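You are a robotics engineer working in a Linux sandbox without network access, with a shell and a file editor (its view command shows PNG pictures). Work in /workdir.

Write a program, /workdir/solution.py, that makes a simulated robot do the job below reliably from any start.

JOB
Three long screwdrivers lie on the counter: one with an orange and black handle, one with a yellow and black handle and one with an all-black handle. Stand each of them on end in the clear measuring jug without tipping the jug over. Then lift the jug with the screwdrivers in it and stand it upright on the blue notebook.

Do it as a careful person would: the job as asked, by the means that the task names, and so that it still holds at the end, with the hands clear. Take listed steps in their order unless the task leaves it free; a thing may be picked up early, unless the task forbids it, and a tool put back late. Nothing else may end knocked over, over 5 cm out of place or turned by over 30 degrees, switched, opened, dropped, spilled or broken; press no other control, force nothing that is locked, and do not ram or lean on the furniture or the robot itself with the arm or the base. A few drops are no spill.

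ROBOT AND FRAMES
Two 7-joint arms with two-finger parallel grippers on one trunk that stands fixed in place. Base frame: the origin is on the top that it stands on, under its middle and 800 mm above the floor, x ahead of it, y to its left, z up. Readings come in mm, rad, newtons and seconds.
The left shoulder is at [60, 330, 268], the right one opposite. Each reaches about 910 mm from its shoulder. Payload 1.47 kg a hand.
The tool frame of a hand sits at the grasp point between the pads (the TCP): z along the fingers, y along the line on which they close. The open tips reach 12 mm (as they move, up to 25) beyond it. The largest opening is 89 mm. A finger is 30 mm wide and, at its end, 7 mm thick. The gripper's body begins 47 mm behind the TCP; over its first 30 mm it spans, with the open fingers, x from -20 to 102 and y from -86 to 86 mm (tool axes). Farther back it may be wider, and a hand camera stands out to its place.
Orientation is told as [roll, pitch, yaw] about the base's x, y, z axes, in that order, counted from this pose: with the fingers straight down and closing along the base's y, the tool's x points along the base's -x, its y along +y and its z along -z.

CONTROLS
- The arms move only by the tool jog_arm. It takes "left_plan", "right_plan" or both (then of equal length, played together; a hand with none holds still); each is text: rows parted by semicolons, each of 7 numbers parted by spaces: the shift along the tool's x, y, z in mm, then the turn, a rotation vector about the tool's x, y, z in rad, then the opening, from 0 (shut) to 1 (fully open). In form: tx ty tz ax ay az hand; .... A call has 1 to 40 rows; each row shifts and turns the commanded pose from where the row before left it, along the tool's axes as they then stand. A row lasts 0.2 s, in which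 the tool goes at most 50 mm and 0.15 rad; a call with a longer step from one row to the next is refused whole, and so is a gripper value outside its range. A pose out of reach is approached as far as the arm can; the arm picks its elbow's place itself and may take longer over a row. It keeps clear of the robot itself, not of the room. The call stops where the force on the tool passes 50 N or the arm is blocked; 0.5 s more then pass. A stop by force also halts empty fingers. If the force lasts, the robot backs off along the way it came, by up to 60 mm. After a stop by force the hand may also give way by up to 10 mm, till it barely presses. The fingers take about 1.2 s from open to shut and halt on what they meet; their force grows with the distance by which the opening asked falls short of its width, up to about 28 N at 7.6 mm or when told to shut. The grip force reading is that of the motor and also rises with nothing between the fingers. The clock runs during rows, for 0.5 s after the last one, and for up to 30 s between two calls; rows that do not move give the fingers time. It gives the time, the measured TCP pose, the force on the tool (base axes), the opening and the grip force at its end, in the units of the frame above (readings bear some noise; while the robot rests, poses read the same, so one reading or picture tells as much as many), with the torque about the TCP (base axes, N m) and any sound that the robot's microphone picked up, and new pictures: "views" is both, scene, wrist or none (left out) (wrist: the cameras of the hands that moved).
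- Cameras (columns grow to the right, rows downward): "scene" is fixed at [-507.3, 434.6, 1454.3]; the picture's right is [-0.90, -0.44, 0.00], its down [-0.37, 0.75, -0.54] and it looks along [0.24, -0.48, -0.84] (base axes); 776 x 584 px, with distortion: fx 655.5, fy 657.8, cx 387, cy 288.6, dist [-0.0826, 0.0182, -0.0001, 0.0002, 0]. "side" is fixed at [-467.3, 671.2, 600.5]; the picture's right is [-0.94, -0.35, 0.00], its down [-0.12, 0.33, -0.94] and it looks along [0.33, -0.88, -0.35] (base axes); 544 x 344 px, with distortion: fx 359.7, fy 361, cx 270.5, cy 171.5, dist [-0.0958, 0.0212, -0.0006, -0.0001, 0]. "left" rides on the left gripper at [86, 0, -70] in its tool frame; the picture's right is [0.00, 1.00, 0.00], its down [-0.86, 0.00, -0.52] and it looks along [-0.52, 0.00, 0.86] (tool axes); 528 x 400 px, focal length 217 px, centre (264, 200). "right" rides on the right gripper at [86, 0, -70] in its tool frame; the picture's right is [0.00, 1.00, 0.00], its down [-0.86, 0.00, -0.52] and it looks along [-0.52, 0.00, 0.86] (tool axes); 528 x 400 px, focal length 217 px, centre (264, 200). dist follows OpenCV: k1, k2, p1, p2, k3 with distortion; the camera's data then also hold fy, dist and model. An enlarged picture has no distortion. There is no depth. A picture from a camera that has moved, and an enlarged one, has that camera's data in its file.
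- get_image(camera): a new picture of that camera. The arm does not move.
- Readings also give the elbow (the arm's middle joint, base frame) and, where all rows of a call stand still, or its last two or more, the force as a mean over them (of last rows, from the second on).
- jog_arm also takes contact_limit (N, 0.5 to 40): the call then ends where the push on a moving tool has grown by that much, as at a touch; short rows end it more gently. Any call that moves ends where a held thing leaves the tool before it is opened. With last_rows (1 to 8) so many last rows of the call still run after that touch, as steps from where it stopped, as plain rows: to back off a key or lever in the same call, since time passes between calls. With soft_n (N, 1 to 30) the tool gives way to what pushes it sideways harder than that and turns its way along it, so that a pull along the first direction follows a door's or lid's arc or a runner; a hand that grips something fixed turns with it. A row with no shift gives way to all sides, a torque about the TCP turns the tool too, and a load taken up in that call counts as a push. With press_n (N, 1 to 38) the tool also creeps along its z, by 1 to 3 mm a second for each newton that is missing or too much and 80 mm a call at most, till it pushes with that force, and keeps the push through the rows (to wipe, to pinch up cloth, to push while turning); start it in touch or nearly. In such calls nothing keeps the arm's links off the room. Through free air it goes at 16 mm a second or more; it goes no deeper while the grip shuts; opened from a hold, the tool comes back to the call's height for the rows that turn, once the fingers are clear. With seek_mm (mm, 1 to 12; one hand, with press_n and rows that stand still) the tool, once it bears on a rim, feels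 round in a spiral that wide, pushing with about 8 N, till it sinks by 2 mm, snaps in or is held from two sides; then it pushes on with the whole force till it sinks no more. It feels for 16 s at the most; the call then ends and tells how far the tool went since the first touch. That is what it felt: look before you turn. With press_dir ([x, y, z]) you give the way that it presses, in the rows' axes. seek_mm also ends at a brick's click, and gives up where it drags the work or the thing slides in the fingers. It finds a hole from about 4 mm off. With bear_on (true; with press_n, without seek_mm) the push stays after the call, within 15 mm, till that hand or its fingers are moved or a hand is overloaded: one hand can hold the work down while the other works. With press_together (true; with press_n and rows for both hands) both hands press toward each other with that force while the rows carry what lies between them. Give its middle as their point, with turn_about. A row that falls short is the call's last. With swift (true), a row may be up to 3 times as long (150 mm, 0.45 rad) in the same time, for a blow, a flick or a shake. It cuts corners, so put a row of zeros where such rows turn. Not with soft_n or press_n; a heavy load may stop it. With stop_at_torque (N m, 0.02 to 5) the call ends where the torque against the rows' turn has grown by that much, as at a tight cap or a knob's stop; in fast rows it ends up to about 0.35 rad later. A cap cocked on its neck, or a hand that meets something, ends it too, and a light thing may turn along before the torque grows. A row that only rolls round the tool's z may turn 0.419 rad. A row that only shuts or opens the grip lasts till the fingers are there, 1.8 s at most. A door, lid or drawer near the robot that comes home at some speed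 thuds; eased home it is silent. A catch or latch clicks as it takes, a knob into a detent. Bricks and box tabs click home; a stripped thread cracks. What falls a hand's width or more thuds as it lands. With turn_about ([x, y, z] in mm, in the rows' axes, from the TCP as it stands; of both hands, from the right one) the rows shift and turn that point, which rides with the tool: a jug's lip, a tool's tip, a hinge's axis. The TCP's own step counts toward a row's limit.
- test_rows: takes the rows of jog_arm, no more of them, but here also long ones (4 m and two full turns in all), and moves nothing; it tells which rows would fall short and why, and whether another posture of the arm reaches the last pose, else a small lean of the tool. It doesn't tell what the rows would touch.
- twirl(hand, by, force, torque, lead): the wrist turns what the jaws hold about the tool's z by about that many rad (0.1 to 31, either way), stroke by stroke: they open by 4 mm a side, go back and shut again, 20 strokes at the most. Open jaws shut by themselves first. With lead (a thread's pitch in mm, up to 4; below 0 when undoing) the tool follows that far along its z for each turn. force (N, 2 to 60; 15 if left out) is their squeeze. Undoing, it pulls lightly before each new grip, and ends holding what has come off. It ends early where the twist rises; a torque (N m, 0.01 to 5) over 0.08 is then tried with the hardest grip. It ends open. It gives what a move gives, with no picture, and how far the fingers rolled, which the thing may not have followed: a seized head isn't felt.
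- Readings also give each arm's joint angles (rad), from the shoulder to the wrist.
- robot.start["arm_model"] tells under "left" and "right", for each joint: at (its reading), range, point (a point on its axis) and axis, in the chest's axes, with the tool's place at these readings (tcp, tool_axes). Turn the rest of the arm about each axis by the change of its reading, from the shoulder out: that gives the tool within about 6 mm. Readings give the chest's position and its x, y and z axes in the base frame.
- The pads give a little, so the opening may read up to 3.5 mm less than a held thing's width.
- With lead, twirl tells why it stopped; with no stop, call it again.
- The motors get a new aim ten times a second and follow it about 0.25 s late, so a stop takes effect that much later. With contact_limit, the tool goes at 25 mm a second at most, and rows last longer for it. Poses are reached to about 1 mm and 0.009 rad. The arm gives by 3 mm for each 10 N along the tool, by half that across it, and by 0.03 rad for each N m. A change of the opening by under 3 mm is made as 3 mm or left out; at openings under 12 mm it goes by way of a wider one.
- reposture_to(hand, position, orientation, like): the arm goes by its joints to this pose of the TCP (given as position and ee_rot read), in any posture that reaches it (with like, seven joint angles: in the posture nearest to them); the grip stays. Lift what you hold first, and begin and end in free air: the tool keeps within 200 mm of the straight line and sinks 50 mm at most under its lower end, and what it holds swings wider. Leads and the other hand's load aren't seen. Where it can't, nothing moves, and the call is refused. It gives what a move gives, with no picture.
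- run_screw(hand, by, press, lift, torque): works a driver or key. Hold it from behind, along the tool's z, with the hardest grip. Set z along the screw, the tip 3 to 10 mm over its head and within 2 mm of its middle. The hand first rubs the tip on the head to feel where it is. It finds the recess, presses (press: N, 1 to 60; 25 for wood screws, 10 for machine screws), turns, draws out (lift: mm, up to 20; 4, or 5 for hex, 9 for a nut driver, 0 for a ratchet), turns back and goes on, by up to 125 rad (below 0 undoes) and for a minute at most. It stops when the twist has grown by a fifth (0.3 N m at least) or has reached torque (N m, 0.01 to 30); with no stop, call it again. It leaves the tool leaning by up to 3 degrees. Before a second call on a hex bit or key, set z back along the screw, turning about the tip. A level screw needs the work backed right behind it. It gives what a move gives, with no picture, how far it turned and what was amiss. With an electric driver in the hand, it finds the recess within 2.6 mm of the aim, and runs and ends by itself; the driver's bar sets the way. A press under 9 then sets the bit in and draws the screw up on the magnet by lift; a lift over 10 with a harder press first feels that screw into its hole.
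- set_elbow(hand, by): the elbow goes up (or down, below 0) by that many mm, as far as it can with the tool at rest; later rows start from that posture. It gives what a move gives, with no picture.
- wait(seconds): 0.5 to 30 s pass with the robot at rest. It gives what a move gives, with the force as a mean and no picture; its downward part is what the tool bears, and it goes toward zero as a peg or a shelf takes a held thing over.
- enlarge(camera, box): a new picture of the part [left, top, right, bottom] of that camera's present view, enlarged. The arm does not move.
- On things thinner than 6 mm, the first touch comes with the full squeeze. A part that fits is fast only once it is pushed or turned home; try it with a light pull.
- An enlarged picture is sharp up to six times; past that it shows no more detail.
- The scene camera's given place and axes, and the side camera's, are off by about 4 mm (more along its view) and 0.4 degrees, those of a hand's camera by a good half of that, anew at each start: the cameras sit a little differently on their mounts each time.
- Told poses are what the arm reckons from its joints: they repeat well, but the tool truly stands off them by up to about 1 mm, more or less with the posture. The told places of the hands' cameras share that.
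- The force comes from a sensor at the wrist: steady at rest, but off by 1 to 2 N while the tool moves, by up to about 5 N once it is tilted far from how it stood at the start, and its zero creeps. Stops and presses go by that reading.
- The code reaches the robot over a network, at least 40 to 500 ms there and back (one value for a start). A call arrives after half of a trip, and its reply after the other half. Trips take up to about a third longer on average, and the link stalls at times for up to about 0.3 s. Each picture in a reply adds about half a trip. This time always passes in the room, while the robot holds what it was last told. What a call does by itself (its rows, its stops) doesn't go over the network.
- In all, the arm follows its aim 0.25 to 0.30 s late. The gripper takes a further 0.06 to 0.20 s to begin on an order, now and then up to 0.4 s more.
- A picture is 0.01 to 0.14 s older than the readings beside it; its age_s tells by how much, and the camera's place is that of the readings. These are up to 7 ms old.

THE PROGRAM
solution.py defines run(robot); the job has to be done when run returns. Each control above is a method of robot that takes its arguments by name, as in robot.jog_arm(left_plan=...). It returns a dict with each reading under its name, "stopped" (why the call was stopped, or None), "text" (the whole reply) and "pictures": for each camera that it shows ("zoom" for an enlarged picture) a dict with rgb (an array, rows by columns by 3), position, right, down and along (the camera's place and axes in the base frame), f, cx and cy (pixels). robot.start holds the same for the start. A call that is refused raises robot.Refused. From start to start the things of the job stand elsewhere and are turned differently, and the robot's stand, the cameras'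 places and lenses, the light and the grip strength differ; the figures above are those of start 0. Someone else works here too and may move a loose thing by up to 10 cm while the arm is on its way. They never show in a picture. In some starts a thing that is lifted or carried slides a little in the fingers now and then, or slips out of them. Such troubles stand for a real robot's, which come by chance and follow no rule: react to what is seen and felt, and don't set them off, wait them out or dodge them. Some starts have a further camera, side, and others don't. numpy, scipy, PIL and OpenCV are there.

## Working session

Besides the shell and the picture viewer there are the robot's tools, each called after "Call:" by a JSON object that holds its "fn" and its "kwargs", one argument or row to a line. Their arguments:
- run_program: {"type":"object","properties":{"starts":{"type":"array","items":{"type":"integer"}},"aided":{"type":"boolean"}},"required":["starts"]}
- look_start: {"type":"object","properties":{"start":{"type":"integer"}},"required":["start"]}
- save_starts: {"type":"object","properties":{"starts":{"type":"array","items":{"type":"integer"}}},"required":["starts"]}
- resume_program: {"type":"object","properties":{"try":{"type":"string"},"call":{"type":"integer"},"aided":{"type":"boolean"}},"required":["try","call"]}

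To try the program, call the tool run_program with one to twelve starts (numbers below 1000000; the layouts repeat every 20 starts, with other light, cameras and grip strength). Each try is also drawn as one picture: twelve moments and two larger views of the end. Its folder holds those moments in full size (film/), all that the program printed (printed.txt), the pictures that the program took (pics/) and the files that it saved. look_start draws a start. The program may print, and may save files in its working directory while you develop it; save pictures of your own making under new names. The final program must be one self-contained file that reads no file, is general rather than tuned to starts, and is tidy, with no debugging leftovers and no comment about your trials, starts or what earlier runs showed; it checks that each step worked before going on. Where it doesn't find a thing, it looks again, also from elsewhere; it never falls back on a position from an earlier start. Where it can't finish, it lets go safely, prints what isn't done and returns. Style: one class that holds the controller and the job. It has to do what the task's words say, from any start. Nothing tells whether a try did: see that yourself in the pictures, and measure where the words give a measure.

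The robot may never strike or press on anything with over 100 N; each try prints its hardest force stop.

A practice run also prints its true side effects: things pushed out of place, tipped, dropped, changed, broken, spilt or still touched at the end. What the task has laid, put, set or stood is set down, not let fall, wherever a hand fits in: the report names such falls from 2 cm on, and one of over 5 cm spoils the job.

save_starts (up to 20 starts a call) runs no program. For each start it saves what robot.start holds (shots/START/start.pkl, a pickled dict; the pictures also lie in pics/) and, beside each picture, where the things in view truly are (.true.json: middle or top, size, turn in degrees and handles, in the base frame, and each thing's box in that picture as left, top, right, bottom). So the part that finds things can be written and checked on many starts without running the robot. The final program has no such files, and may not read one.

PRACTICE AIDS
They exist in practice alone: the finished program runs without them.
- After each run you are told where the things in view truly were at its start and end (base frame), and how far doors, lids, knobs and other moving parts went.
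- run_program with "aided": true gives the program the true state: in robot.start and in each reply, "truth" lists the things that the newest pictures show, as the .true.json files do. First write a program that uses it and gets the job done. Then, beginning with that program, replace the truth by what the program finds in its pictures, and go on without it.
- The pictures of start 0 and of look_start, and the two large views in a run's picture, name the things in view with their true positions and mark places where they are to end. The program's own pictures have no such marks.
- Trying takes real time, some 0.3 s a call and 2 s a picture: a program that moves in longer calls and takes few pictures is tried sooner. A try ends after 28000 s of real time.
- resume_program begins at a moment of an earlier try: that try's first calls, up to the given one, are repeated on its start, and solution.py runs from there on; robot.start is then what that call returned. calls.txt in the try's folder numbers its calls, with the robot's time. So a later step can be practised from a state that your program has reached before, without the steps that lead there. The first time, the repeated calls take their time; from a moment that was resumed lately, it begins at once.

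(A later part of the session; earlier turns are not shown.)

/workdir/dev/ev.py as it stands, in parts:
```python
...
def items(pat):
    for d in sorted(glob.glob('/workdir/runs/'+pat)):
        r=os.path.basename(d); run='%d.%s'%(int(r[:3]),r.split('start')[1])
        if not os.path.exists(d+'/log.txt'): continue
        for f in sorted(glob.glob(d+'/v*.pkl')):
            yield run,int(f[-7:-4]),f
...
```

View /workdir/my/end026.png

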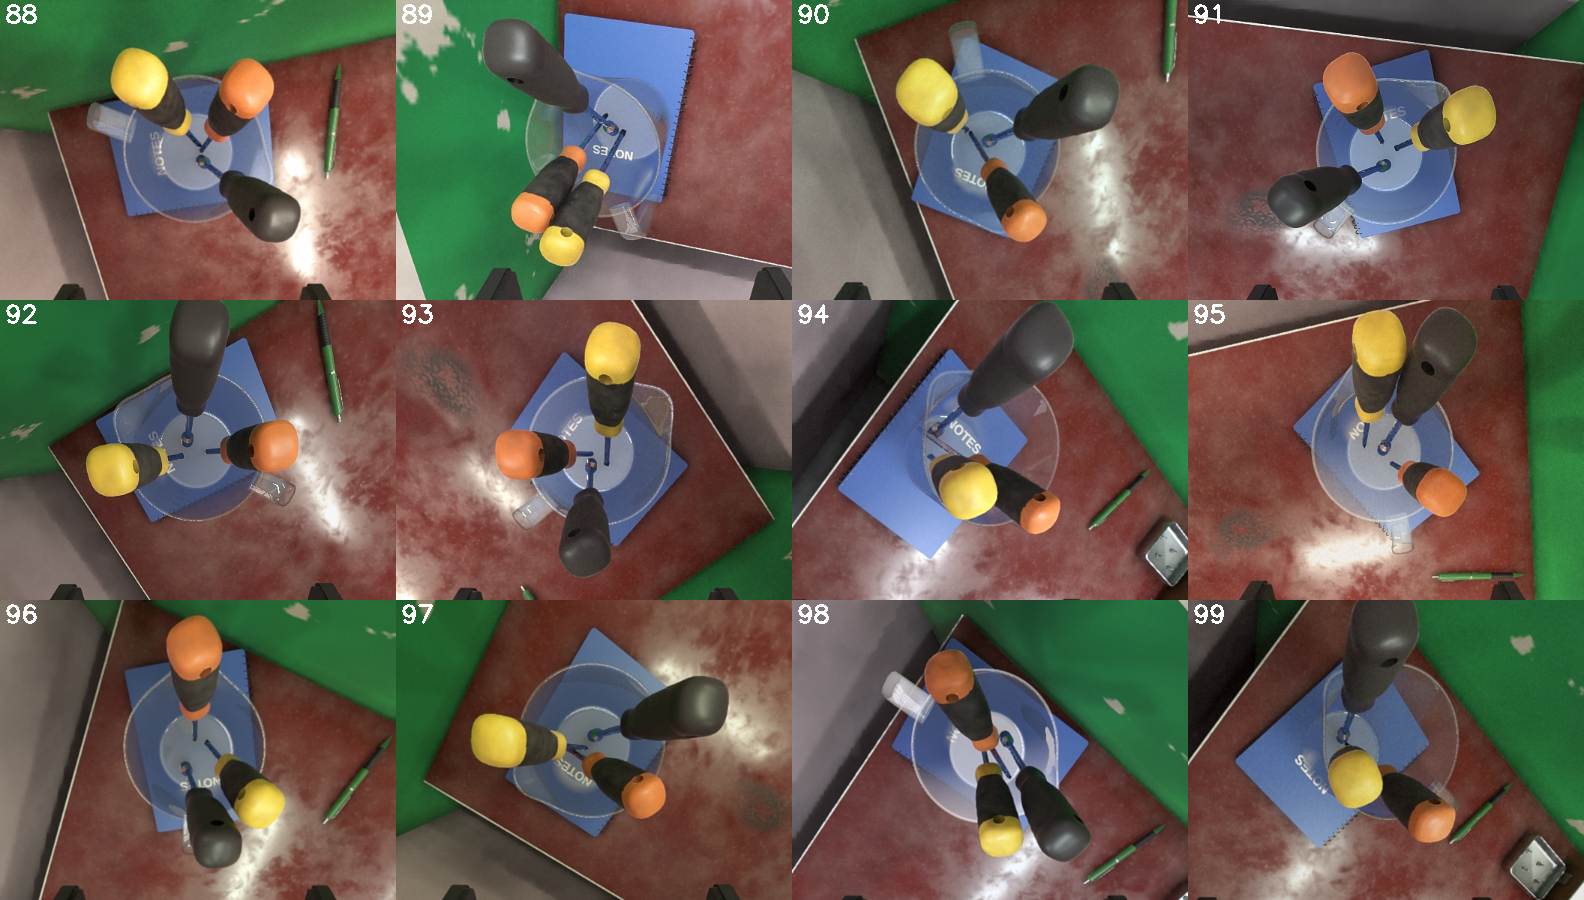

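Call:
{"fn": "run_program", "kwargs": {
  "starts": [100,101,102,103,104,105,106,107]
}}

```text
start 100: the program ran to its end; ended at 305 s after 128 calls; force stops 0; side effects: none; picture: runs/027_start100/film.png
truly, at the start (base frame, mm): cross screwdriver middle [-320.0, -220.0, 15.0], turned 0.0 degrees; measuring jug middle [-470.0, -516.0, 73.0], turned 0.0 degrees; flat screwdriver middle [-326.0, -359.0, 15.0], turned -96.0 degrees; nut driver middle [-111.0, -377.0, 15.0], turned -26.0 degrees; notebook middle [-660.0, -620.0, 7.0], turned 178.0 degrees
truly, at the end (base frame, mm): cross screwdriver middle [-667.0, -602.0, 106.0], turned 108.0 degrees; measuring jug middle [-637.0, -598.0, 86.0], turned -32.0 degrees; flat screwdriver middle [-632.0, -601.0, 110.0], turned -175.0 degrees; nut driver middle [-674.0, -562.0, 130.0], turned -46.0 degrees; notebook middle [-660.0, -620.0, 7.0], turned 178.0 degrees; pen middle [-660.0, -430.0, 5.0], turned 170.0 degrees; open inverter's cover screw middle [-673.0, -303.0, 10.0], turned 0.0 degrees; steel screw dish middle [-660.0, -270.0, 11.0], turned 90.0 degrees
truly, parts that move: screwdriver drawer slides from 0 (shut) to 360 (open) mm: 0 at the start, 0 to 0 on the way, 0 at the end; left counter socket switch turns from -11 (shut) to 11 (open) degrees: -11 at the start, -11 to -11 on the way, -11 at the end; right counter socket switch turns from -11 (shut) to 11 (open) degrees: -11 at the start, -11 to -11 on the way, -11 at the end
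Done.

start 101: the program ran to its end; ended at 353 s after 172 calls; force stops 0; side effects: none; picture: runs/027_start101/film.png
truly, at the start (base frame, mm): cross screwdriver middle [-303.0, -198.0, 15.0], turned 85.0 degrees; measuring jug middle [-465.0, -363.0, 73.0], turned 119.0 degrees; flat screwdriver middle [-189.0, -416.0, 15.0], turned -167.0 degrees; nut driver middle [-332.0, -656.0, 15.0], turned 104.0 degrees; notebook middle [-579.0, -634.0, 7.0], turned -75.0 degrees
truly, at the end (base frame, mm): cross screwdriver middle [-575.0, -649.0, 104.0], turned 90.0 degrees; measuring jug middle [-569.0, -624.0, 86.0], turned 52.0 degrees; flat screwdriver middle [-603.0, -668.0, 118.0], turned 49.0 degrees; nut driver middle [-555.0, -633.0, 119.0], turned 155.0 degrees; notebook middle [-579.0, -634.0, 7.0], turned -75.0 degrees; pen middle [-660.0, -430.0, 5.0], turned 170.0 degrees
truly, parts that move: left counter socket switch turns from -11 (shut) to 11 (open) degrees: -11 at the start, -11 to -11 on the way, -11 at the end; right counter socket switch turns from -11 (shut) to 11 (open) degrees: -11 at the start, -11 to -11 on the way, -11 at the end
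Setback: the yellow screwdriver has to be taken anew.
Setback: the orange screwdriver has slipped out.
Done.

start 102: the program ran to its end; ended at 324 s after 149 calls; force stops 0; side effects: none; picture: runs/027_start102/film.png
truly, at the start (base frame, mm): cross screwdriver middle [297.0, 206.0, 15.0], turned -118.0 degrees; measuring jug middle [499.0, 348.0, 73.0], turned -81.0 degrees; flat screwdriver middle [300.0, 340.0, 15.0], turned 180.0 degrees; nut driver middle [185.0, 444.0, 15.0], turned -172.0 degrees; notebook middle [503.0, 697.0, 7.0], turned 82.0 degrees; shut inverter's cover screw middle [209.0, -190.0, 146.0], turned -90.0 degrees; 60 watt test bulb middle [480.0, 100.0, 96.0], turned -180.0 degrees; test lamp's white plug middle [211.0, 39.0, 19.0], turned -35.0 degrees; shut inverter power switch middle [171.0, -230.0, 109.0], turned to -11.0 degrees (shut -11.0, open 11.0); shut inverter's mains plug middle [210.0, -71.0, 19.0], turned 173.0 degrees; test lamp cord middle [190.0, 97.0, 24.0]
truly, at the end (base frame, mm): cross screwdriver middle [496.0, 709.0, 104.0], turned 20.0 degrees; measuring jug middle [505.0, 684.0, 86.0], turned -110.0 degrees; flat screwdriver middle [530.0, 734.0, 118.0], turned -84.0 degrees; nut driver middle [495.0, 665.0, 130.0], turned 60.0 degrees; notebook middle [503.0, 697.0, 7.0], turned 82.0 degrees; shut inverter's cover middle [324.0, -320.0, 88.0], turned -90.0 degrees; shut inverter's cover screw middle [439.0, -190.0, 146.0], turned -90.0 degrees; shut inverter's cover screw middle [209.0, -450.0, 146.0], turned -90.0 degrees; shut inverter fuse cap middle [478.0, -420.0, 83.0], turned -90.0 degrees; shut inverter's cover screw middle [209.0, -190.0, 146.0], turned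 -90.0 degrees; shut inverter middle [340.0, -320.0, 76.0], turned -90.0 degrees; black wing nut middle [370.0, -692.0, 229.0], turned -90.0 degrees; shut inverter's red lead middle [444.0, -468.0, 9.0]; red wing nut middle [270.0, -692.0, 229.0], turned -90.0 degrees; shut inverter's mains cord middle [533.0, -235.0, 10.0]; shut inverter's black lead middle [468.0, -484.0, 9.0]
truly, parts that move: shut inverter power switch turns from -11 (shut) to 11 (open) degrees: -11 at the start, -11 to -11 on the way, -11 at the end; left counter socket switch turns from -11 (shut) to 11 (open) degrees: -11 at the start, -11 to -11 on the way, -11 at the end
Setback: the jug has moved.
Done.

start 103: the program ran to its end; ended at 455 s after 210 calls; force stops 0; side effects: none; picture: runs/027_start103/film.png
truly, at the start (base frame, mm): cross screwdriver middle [320.0, 220.0, 15.0], turned 180.0 degrees; measuring jug middle [520.0, 405.0, 73.0], turned -90.0 degrees; flat screwdriver middle [295.0, 305.0, 15.0], turned -9.0 degrees; nut driver middle [60.0, 491.0, 15.0], turned 149.0 degrees; notebook middle [621.0, 714.0, 7.0], turned -74.0 degrees; 60 watt test bulb middle [480.0, 100.0, 96.0], turned -180.0 degrees; shut inverter's cover screw middle [209.0, -190.0, 146.0], turned -90.0 degrees; test lamp's white plug middle [211.0, 39.0, 19.0], turned -35.0 degrees; test lamp cord middle [190.0, 97.0, 24.0]; shut inverter's mains plug middle [210.0, -71.0, 19.0], turned 173.0 degrees
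truly, at the end (base frame, mm): cross screwdriver middle [626.0, 703.0, 106.0], turned 97.0 degrees; measuring jug middle [627.0, 697.0, 86.0], turned -64.0 degrees; flat screwdriver middle [651.0, 701.0, 123.0], turned 161.0 degrees; nut driver middle [621.0, 734.0, 121.0], turned -54.0 degrees; notebook middle [621.0, 714.0, 7.0], turned -74.0 degrees; shut inverter's cover middle [324.0, -320.0, 88.0], turned -90.0 degrees; shut inverter's cover screw middle [439.0, -190.0, 146.0], turned -90.0 degrees; shut inverter fuse cap middle [478.0, -420.0, 83.0], turned -90.0 degrees; shut inverter's cover screw middle [209.0, -190.0, 146.0], turned -90.0 degrees; shut inverter middle [340.0, -320.0, 76.0], turned -90.0 degrees; shut inverter charge rate switch middle [171.0, -410.0, 109.0], turned to -11.0 degrees (shut -11.0, open 11.0); shut inverter power switch middle [171.0, -230.0, 109.0], turned to -11.0 degrees (shut -11.0, open 11.0); black wing nut middle [370.0, -692.0, 229.0], turned -90.0 degrees; red wing nut middle [270.0, -692.0, 229.0], turned -90.0 degrees; shut inverter's red lead middle [444.0, -468.0, 9.0]; shut inverter's mains cord middle [533.0, -235.0, 10.0]
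truly, parts that move: shut inverter power switch turns from -11 (shut) to 11 (open) degrees: -11 at the start, -11 to -11 on the way, -11 at the end; shut inverter charge rate switch turns from -11 (shut) to 11 (open) degrees: -11 at the start, -11 to -11 on the way, -11 at the end; left counter socket switch turns from -11 (shut) to 11 (open) degrees: -11 at the start, -11 to -11 on the way, -11 at the end
Setback: the yellow screwdriver has to be taken anew.
Setback: the hand does not get down to the black screwdriver.
Setback: the orange screwdriver has slipped out.
Setback: the yellow screwdriver has slipped out.
Done.

start 104: the program ran to its end; ended at 558 s after 248 calls; force stops 0; side effects: none; picture: runs/027_start104/film.png
truly, at the start (base frame, mm): cross screwdriver middle [310.0, 159.0, 15.0], turned 140.0 degrees; measuring jug middle [520.0, 405.0, 73.0], turned -90.0 degrees; flat screwdriver middle [382.0, 363.0, 15.0], turned -86.0 degrees; nut driver middle [178.0, 557.0, 15.0], turned 42.0 degrees; notebook middle [419.0, 664.0, 7.0], turned 165.0 degrees; shut inverter's cover screw middle [209.0, -190.0, 146.0], turned -90.0 degrees; 60 watt test bulb middle [480.0, 100.0, 96.0], turned 180.0 degrees; shut inverter power switch middle [171.0, -230.0, 109.0], turned to -11.0 degrees (shut -11.0, open 11.0); test lamp's white plug middle [211.0, 39.0, 19.0], turned -42.0 degrees; shut inverter's mains plug middle [210.0, -71.0, 19.0], turned 173.0 degrees; test lamp cord middle [351.0, 72.0, 5.0]
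truly, at the end (base frame, mm): cross screwdriver middle [434.0, 676.0, 115.0], turned -133.0 degrees; measuring jug middle [416.0, 648.0, 86.0], turned -91.0 degrees; flat screwdriver middle [401.0, 681.0, 111.0], turned 0.0 degrees; nut driver middle [408.0, 625.0, 128.0], turned 100.0 degrees; notebook middle [419.0, 664.0, 7.0], turned 165.0 degrees; red wing nut middle [270.0, -692.0, 229.0], turned -90.0 degrees; black wing nut middle [370.0, -692.0, 229.0], turned -90.0 degrees; orange vent cap of cell 4 middle [278.0, -775.0, 212.0], turned -90.0 degrees; shut inverter's cover screw middle [209.0, -450.0, 146.0], turned -90.0 degrees; orange vent cap of cell 1 middle [362.0, -775.0, 212.0], turned -90.0 degrees; orange vent cap of cell 2 middle [362.0, -830.0, 212.0], turned -90.0 degrees; shut inverter's cover middle [324.0, -320.0, 88.0], turned -90.0 degrees; blue test battery middle [320.0, -790.0, 117.0], turned -90.0 degrees; orange vent cap of cell 3 middle [362.0, -885.0, 212.0], turned -90.0 degrees; shut inverter's red lug middle [204.0, -540.0, 5.0], turned 180.0 degrees; shut inverter's black lug middle [204.0, -595.0, 5.0], turned 180.0 degrees
truly, parts that move: shut inverter power switch turns from -11 (shut) to 11 (open) degrees: -11 at the start, -11 to -11 on the way, -11 at the end; left counter socket switch turns from -11 (shut) to 11 (open) degrees: -11 at the start, -11 to -11 on the way, -11 at the end
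Setback: the hand does not get down to the black screwdriver.
Setback: the black screwdriver has moved.
Setback: the orange screwdriver has slipped out.
Setback: the orange screwdriver has slipped out.
Setback: the black screwdriver has moved.
Setback: the orange screwdriver does not land on the jug's floor.
Setback: the jug has moved.
Done.

start 105: the program ran to its end; ended at 301 s after 147 calls; force stops 0; side effects: none; picture: runs/027_start105/film.png
truly, at the start (base frame, mm): cross screwdriver middle [-292.0, -93.0, 17.0], turned 177.0 degrees; measuring jug middle [-520.0, -355.0, 73.0], turned 90.0 degrees; flat screwdriver middle [-118.0, -289.0, 15.0], turned 13.0 degrees; nut driver middle [-300.0, -658.0, 15.0], turned -90.0 degrees; notebook middle [-571.0, -647.0, 7.0], turned 59.0 degrees
truly, at the end (base frame, mm): cross screwdriver middle [-571.0, -633.0, 106.0], turned 177.0 degrees; measuring jug middle [-567.0, -634.0, 86.0], turned 52.0 degrees; flat screwdriver middle [-610.0, -656.0, 124.0], turned -6.0 degrees; nut driver middle [-565.0, -660.0, 120.0], turned 116.0 degrees; notebook middle [-571.0, -647.0, 7.0], turned 59.0 degrees; pen middle [-660.0, -380.0, 5.0], turned 170.0 degrees
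truly, parts that move: left counter socket switch turns from -11 (shut) to 11 (open) degrees: -11 at the start, -11 to -11 on the way, -11 at the end; right counter socket switch turns from -11 (shut) to 11 (open) degrees: -11 at the start, -11 to -11 on the way, -11 at the end
Setback: the orange screwdriver does not land on the jug's floor.
Done.

start 106: the program ran to its end; ended at 333 s after 140 calls; force stops 0; side effects: none; picture: runs/027_start106/film.png
truly, at the start (base frame, mm): cross screwdriver middle [362.0, -295.0, 15.0], turned 102.0 degrees; measuring jug middle [520.0, 5.0, 73.0], turned -90.0 degrees; flat screwdriver middle [175.0, -89.0, 15.0], turned 0.0 degrees; nut driver middle [336.0, 86.0, 15.0], turned 32.0 degrees; notebook middle [592.0, 267.0, 7.0], turned -170.0 degrees; 60 watt test bulb middle [480.0, -300.0, 96.0], turned 180.0 degrees; test lamp middle [480.0, -300.0, 34.0], turned 180.0 degrees; counter test board fuse middle [610.0, -238.0, 70.0], turned -90.0 degrees; test lamp cord middle [378.0, -332.0, 7.0]; test lamp's white plug middle [210.0, -361.0, 19.0], turned -46.0 degrees
truly, at the end (base frame, mm): cross screwdriver middle [568.0, 264.0, 108.0], turned -90.0 degrees; measuring jug middle [589.0, 246.0, 86.0], turned -87.0 degrees; flat screwdriver middle [572.0, 229.0, 121.0], turned 77.0 degrees; nut driver middle [594.0, 302.0, 128.0], turned -97.0 degrees; notebook middle [592.0, 267.0, 7.0], turned -170.0 degrees; pen middle [660.0, 30.0, 5.0], turned -10.0 degrees
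truly, parts that move: right counter socket switch turns from -11 (shut) to 11 (open) degrees: -11 at the start, -11 to -11 on the way, -11 at the end; left counter socket switch turns from -11 (shut) to 11 (open) degrees: -11 at the start, -11 to -11 on the way, -11 at the end
Done.

start 107: the program ran to its end; ended at 478 s after 199 calls; force stops 0; side effects: none; picture: runs/027_start107/film.png
truly, at the start (base frame, mm): 
truly, at the end (base frame, mm): cross screwdriver middle [601.0, 556.0, 115.0], turned 56.0 degrees; measuring jug middle [620.0, 559.0, 86.0], turned -89.0 degrees; flat screwdriver middle [593.0, 598.0, 120.0], turned -43.0 degrees; nut driver middle [646.0, 598.0, 131.0], turned -134.0 degrees; notebook middle [615.0, 582.0, 7.0], turned -74.0 degrees; red wing nut middle [270.0, -792.0, 229.0], turned -90.0 degrees; shut inverter's cover screw middle [439.0, -550.0, 146.0], turned -90.0 degrees; black wing nut middle [370.0, -792.0, 229.0], turned -90.0 degrees; shut inverter's cover middle [324.0, -420.0, 88.0], turned -90.0 degrees; shut inverter charge rate switch middle [171.0, -510.0, 109.0], turned to -11.0 degrees (shut -11.0, open 11.0); shut inverter fuse cap middle [479.0, -520.0, 83.0], turned -90.0 degrees; shut inverter middle [340.0, -420.0, 76.0], turned -90.0 degrees; orange vent cap of cell 1 middle [362.0, -875.0, 212.0], turned -90.0 degrees; shut inverter's cover screw middle [210.0, -290.0, 146.0], turned -90.0 degrees; shut inverter power switch middle [171.0, -330.0, 109.0], turned to -11.0 degrees (shut -11.0, open 11.0); shut inverter's red lug middle [204.0, -640.0, 5.0], turned -180.0 degrees
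truly, parts that move: shut inverter power switch turns from -11 (shut) to 11 (open) degrees: -11 at the start, -11 to -11 on the way, -11 at the end; right counter socket switch turns from -11 (shut) to 11 (open) degrees: -11 at the start, -11 to -11 on the way, -11 at the end; shut inverter charge rate switch turns from -11 (shut) to 11 (open) degrees: -11 at the start, -11 to -11 on the way, -11 at the end
Setback: the yellow screwdriver has to be taken anew.
Setback: the yellow screwdriver has to be taken anew.
Setback: the orange screwdriver has slipped out.
Done.
```

```bash
cd /workdir; python - <<'E'
import cv2,numpy as np,glob
ims=[]
for s in range(100,108):
    p=sorted(glob.glob(f'runs/027_start{s}/pics/*zoom*.png'))
    im=cv2.imread(p[-2]); im=cv2.resize(im,(370,280)); cv2.putText(im,str(s),(5,22),0,.8,(255,255,255),2); ims.append(im)
cv2.imwrite('my/end027.png',np.vstack([np.hstack(ims[i:i+4]) for i in (0,4)]))
D={100:((-637,-598,-32),(-660,-620,178)),101:((-569,-624,52),(-579,-634,-75)),102:((505,684,-110),(503,697,82)),103:((627,697,-64),(621,714,-74)),104:((416,648,-91),(419,664,165)),105:((-567,-634,52),(-571,-647,59)),106:((589,246,-87),(592,267,-170)),107:((620,559,-89),(615,582,-74))}
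for s,(j,n) in D.items():
    y=np.radians(j[2]); c=np.array(j[:2])-15*np.array([np.cos(y),np.sin(y)]); a=np.radians(n[2]); o=np.array([[np.cos(a),np.sin(a)],[-np.sin(a),np.cos(a)]])@(c-n[:2])
    print(s,'foot inside notebook edge by %.0f mm'%(np.array([77.5,105])-49-np.abs(o)).min())
E
head -5 runs/027_start104/calls.txt | cut -c1-250; grep -l "slipped out\|left the tool" runs/02[67]_*/printed.txt | wc -l; grep -h "Setback" runs/02[67]_*/printed.txt | sed -E 's/(orange|yellow|black)/X/' | sort | uniq -c; for k in "not land" "not get down" "jug has moved"; do echo "$k: $(grep -l "$k" runs/02[67]_*/printed.txt | wc -l) tries"; done; cmp solution.py runs/027_start107/solution.py && cmp solution.py runs/026_start88/solution.py && echo same
```

```text
100 foot inside notebook edge by 19 mm
101 foot inside notebook edge by 27 mm
102 foot inside notebook edge by 26 mm
103 foot inside notebook edge by 25 mm
104 foot inside notebook edge by 26 mm
105 foot inside notebook edge by 27 mm
106 foot inside notebook edge by 24 mm
107 foot inside notebook edge by 20 mm
1 9.2 s reposture_to
2 11.9 s reposture_to
3 12.3 s get_image
4 13.0 s get_image
5 17.0 s enlarge
8
      4 Setback: the X screwdriver does not land on the jug's floor.
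      2 Setback: the X screwdriver has moved.
     10 Setback: the X screwdriver has slipped out.
      7 Setback: the X screwdriver has to be taken anew.
      1 Setback: the X screwdriver is not well between the fingers.
      6 Setback: the hand does not get down to the X screwdriver.
      2 Setback: the jug has moved.
not land: 4 tries
not get down: 6 tries
jug has moved: 2 tries
same
```

View /workdir/my/end027.png

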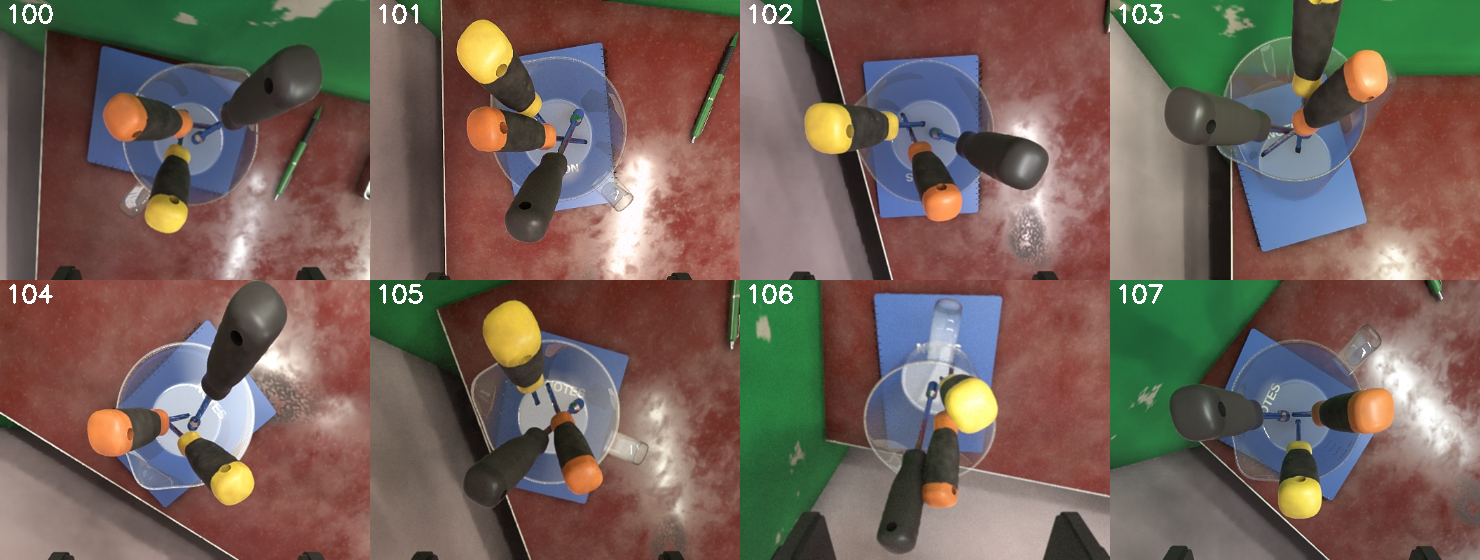

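View /workdir/runs/027_start104/film.png

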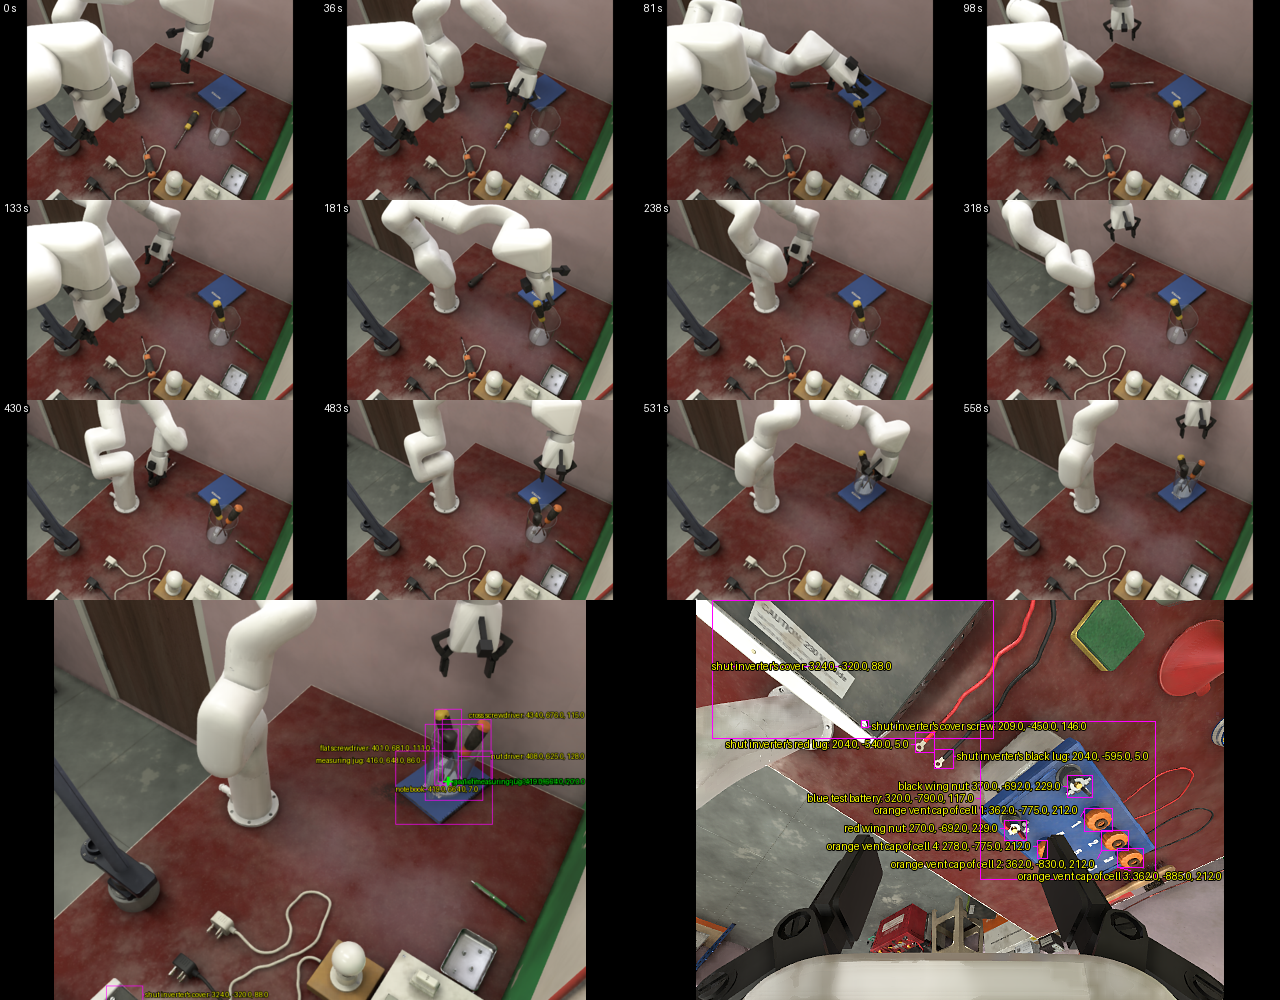

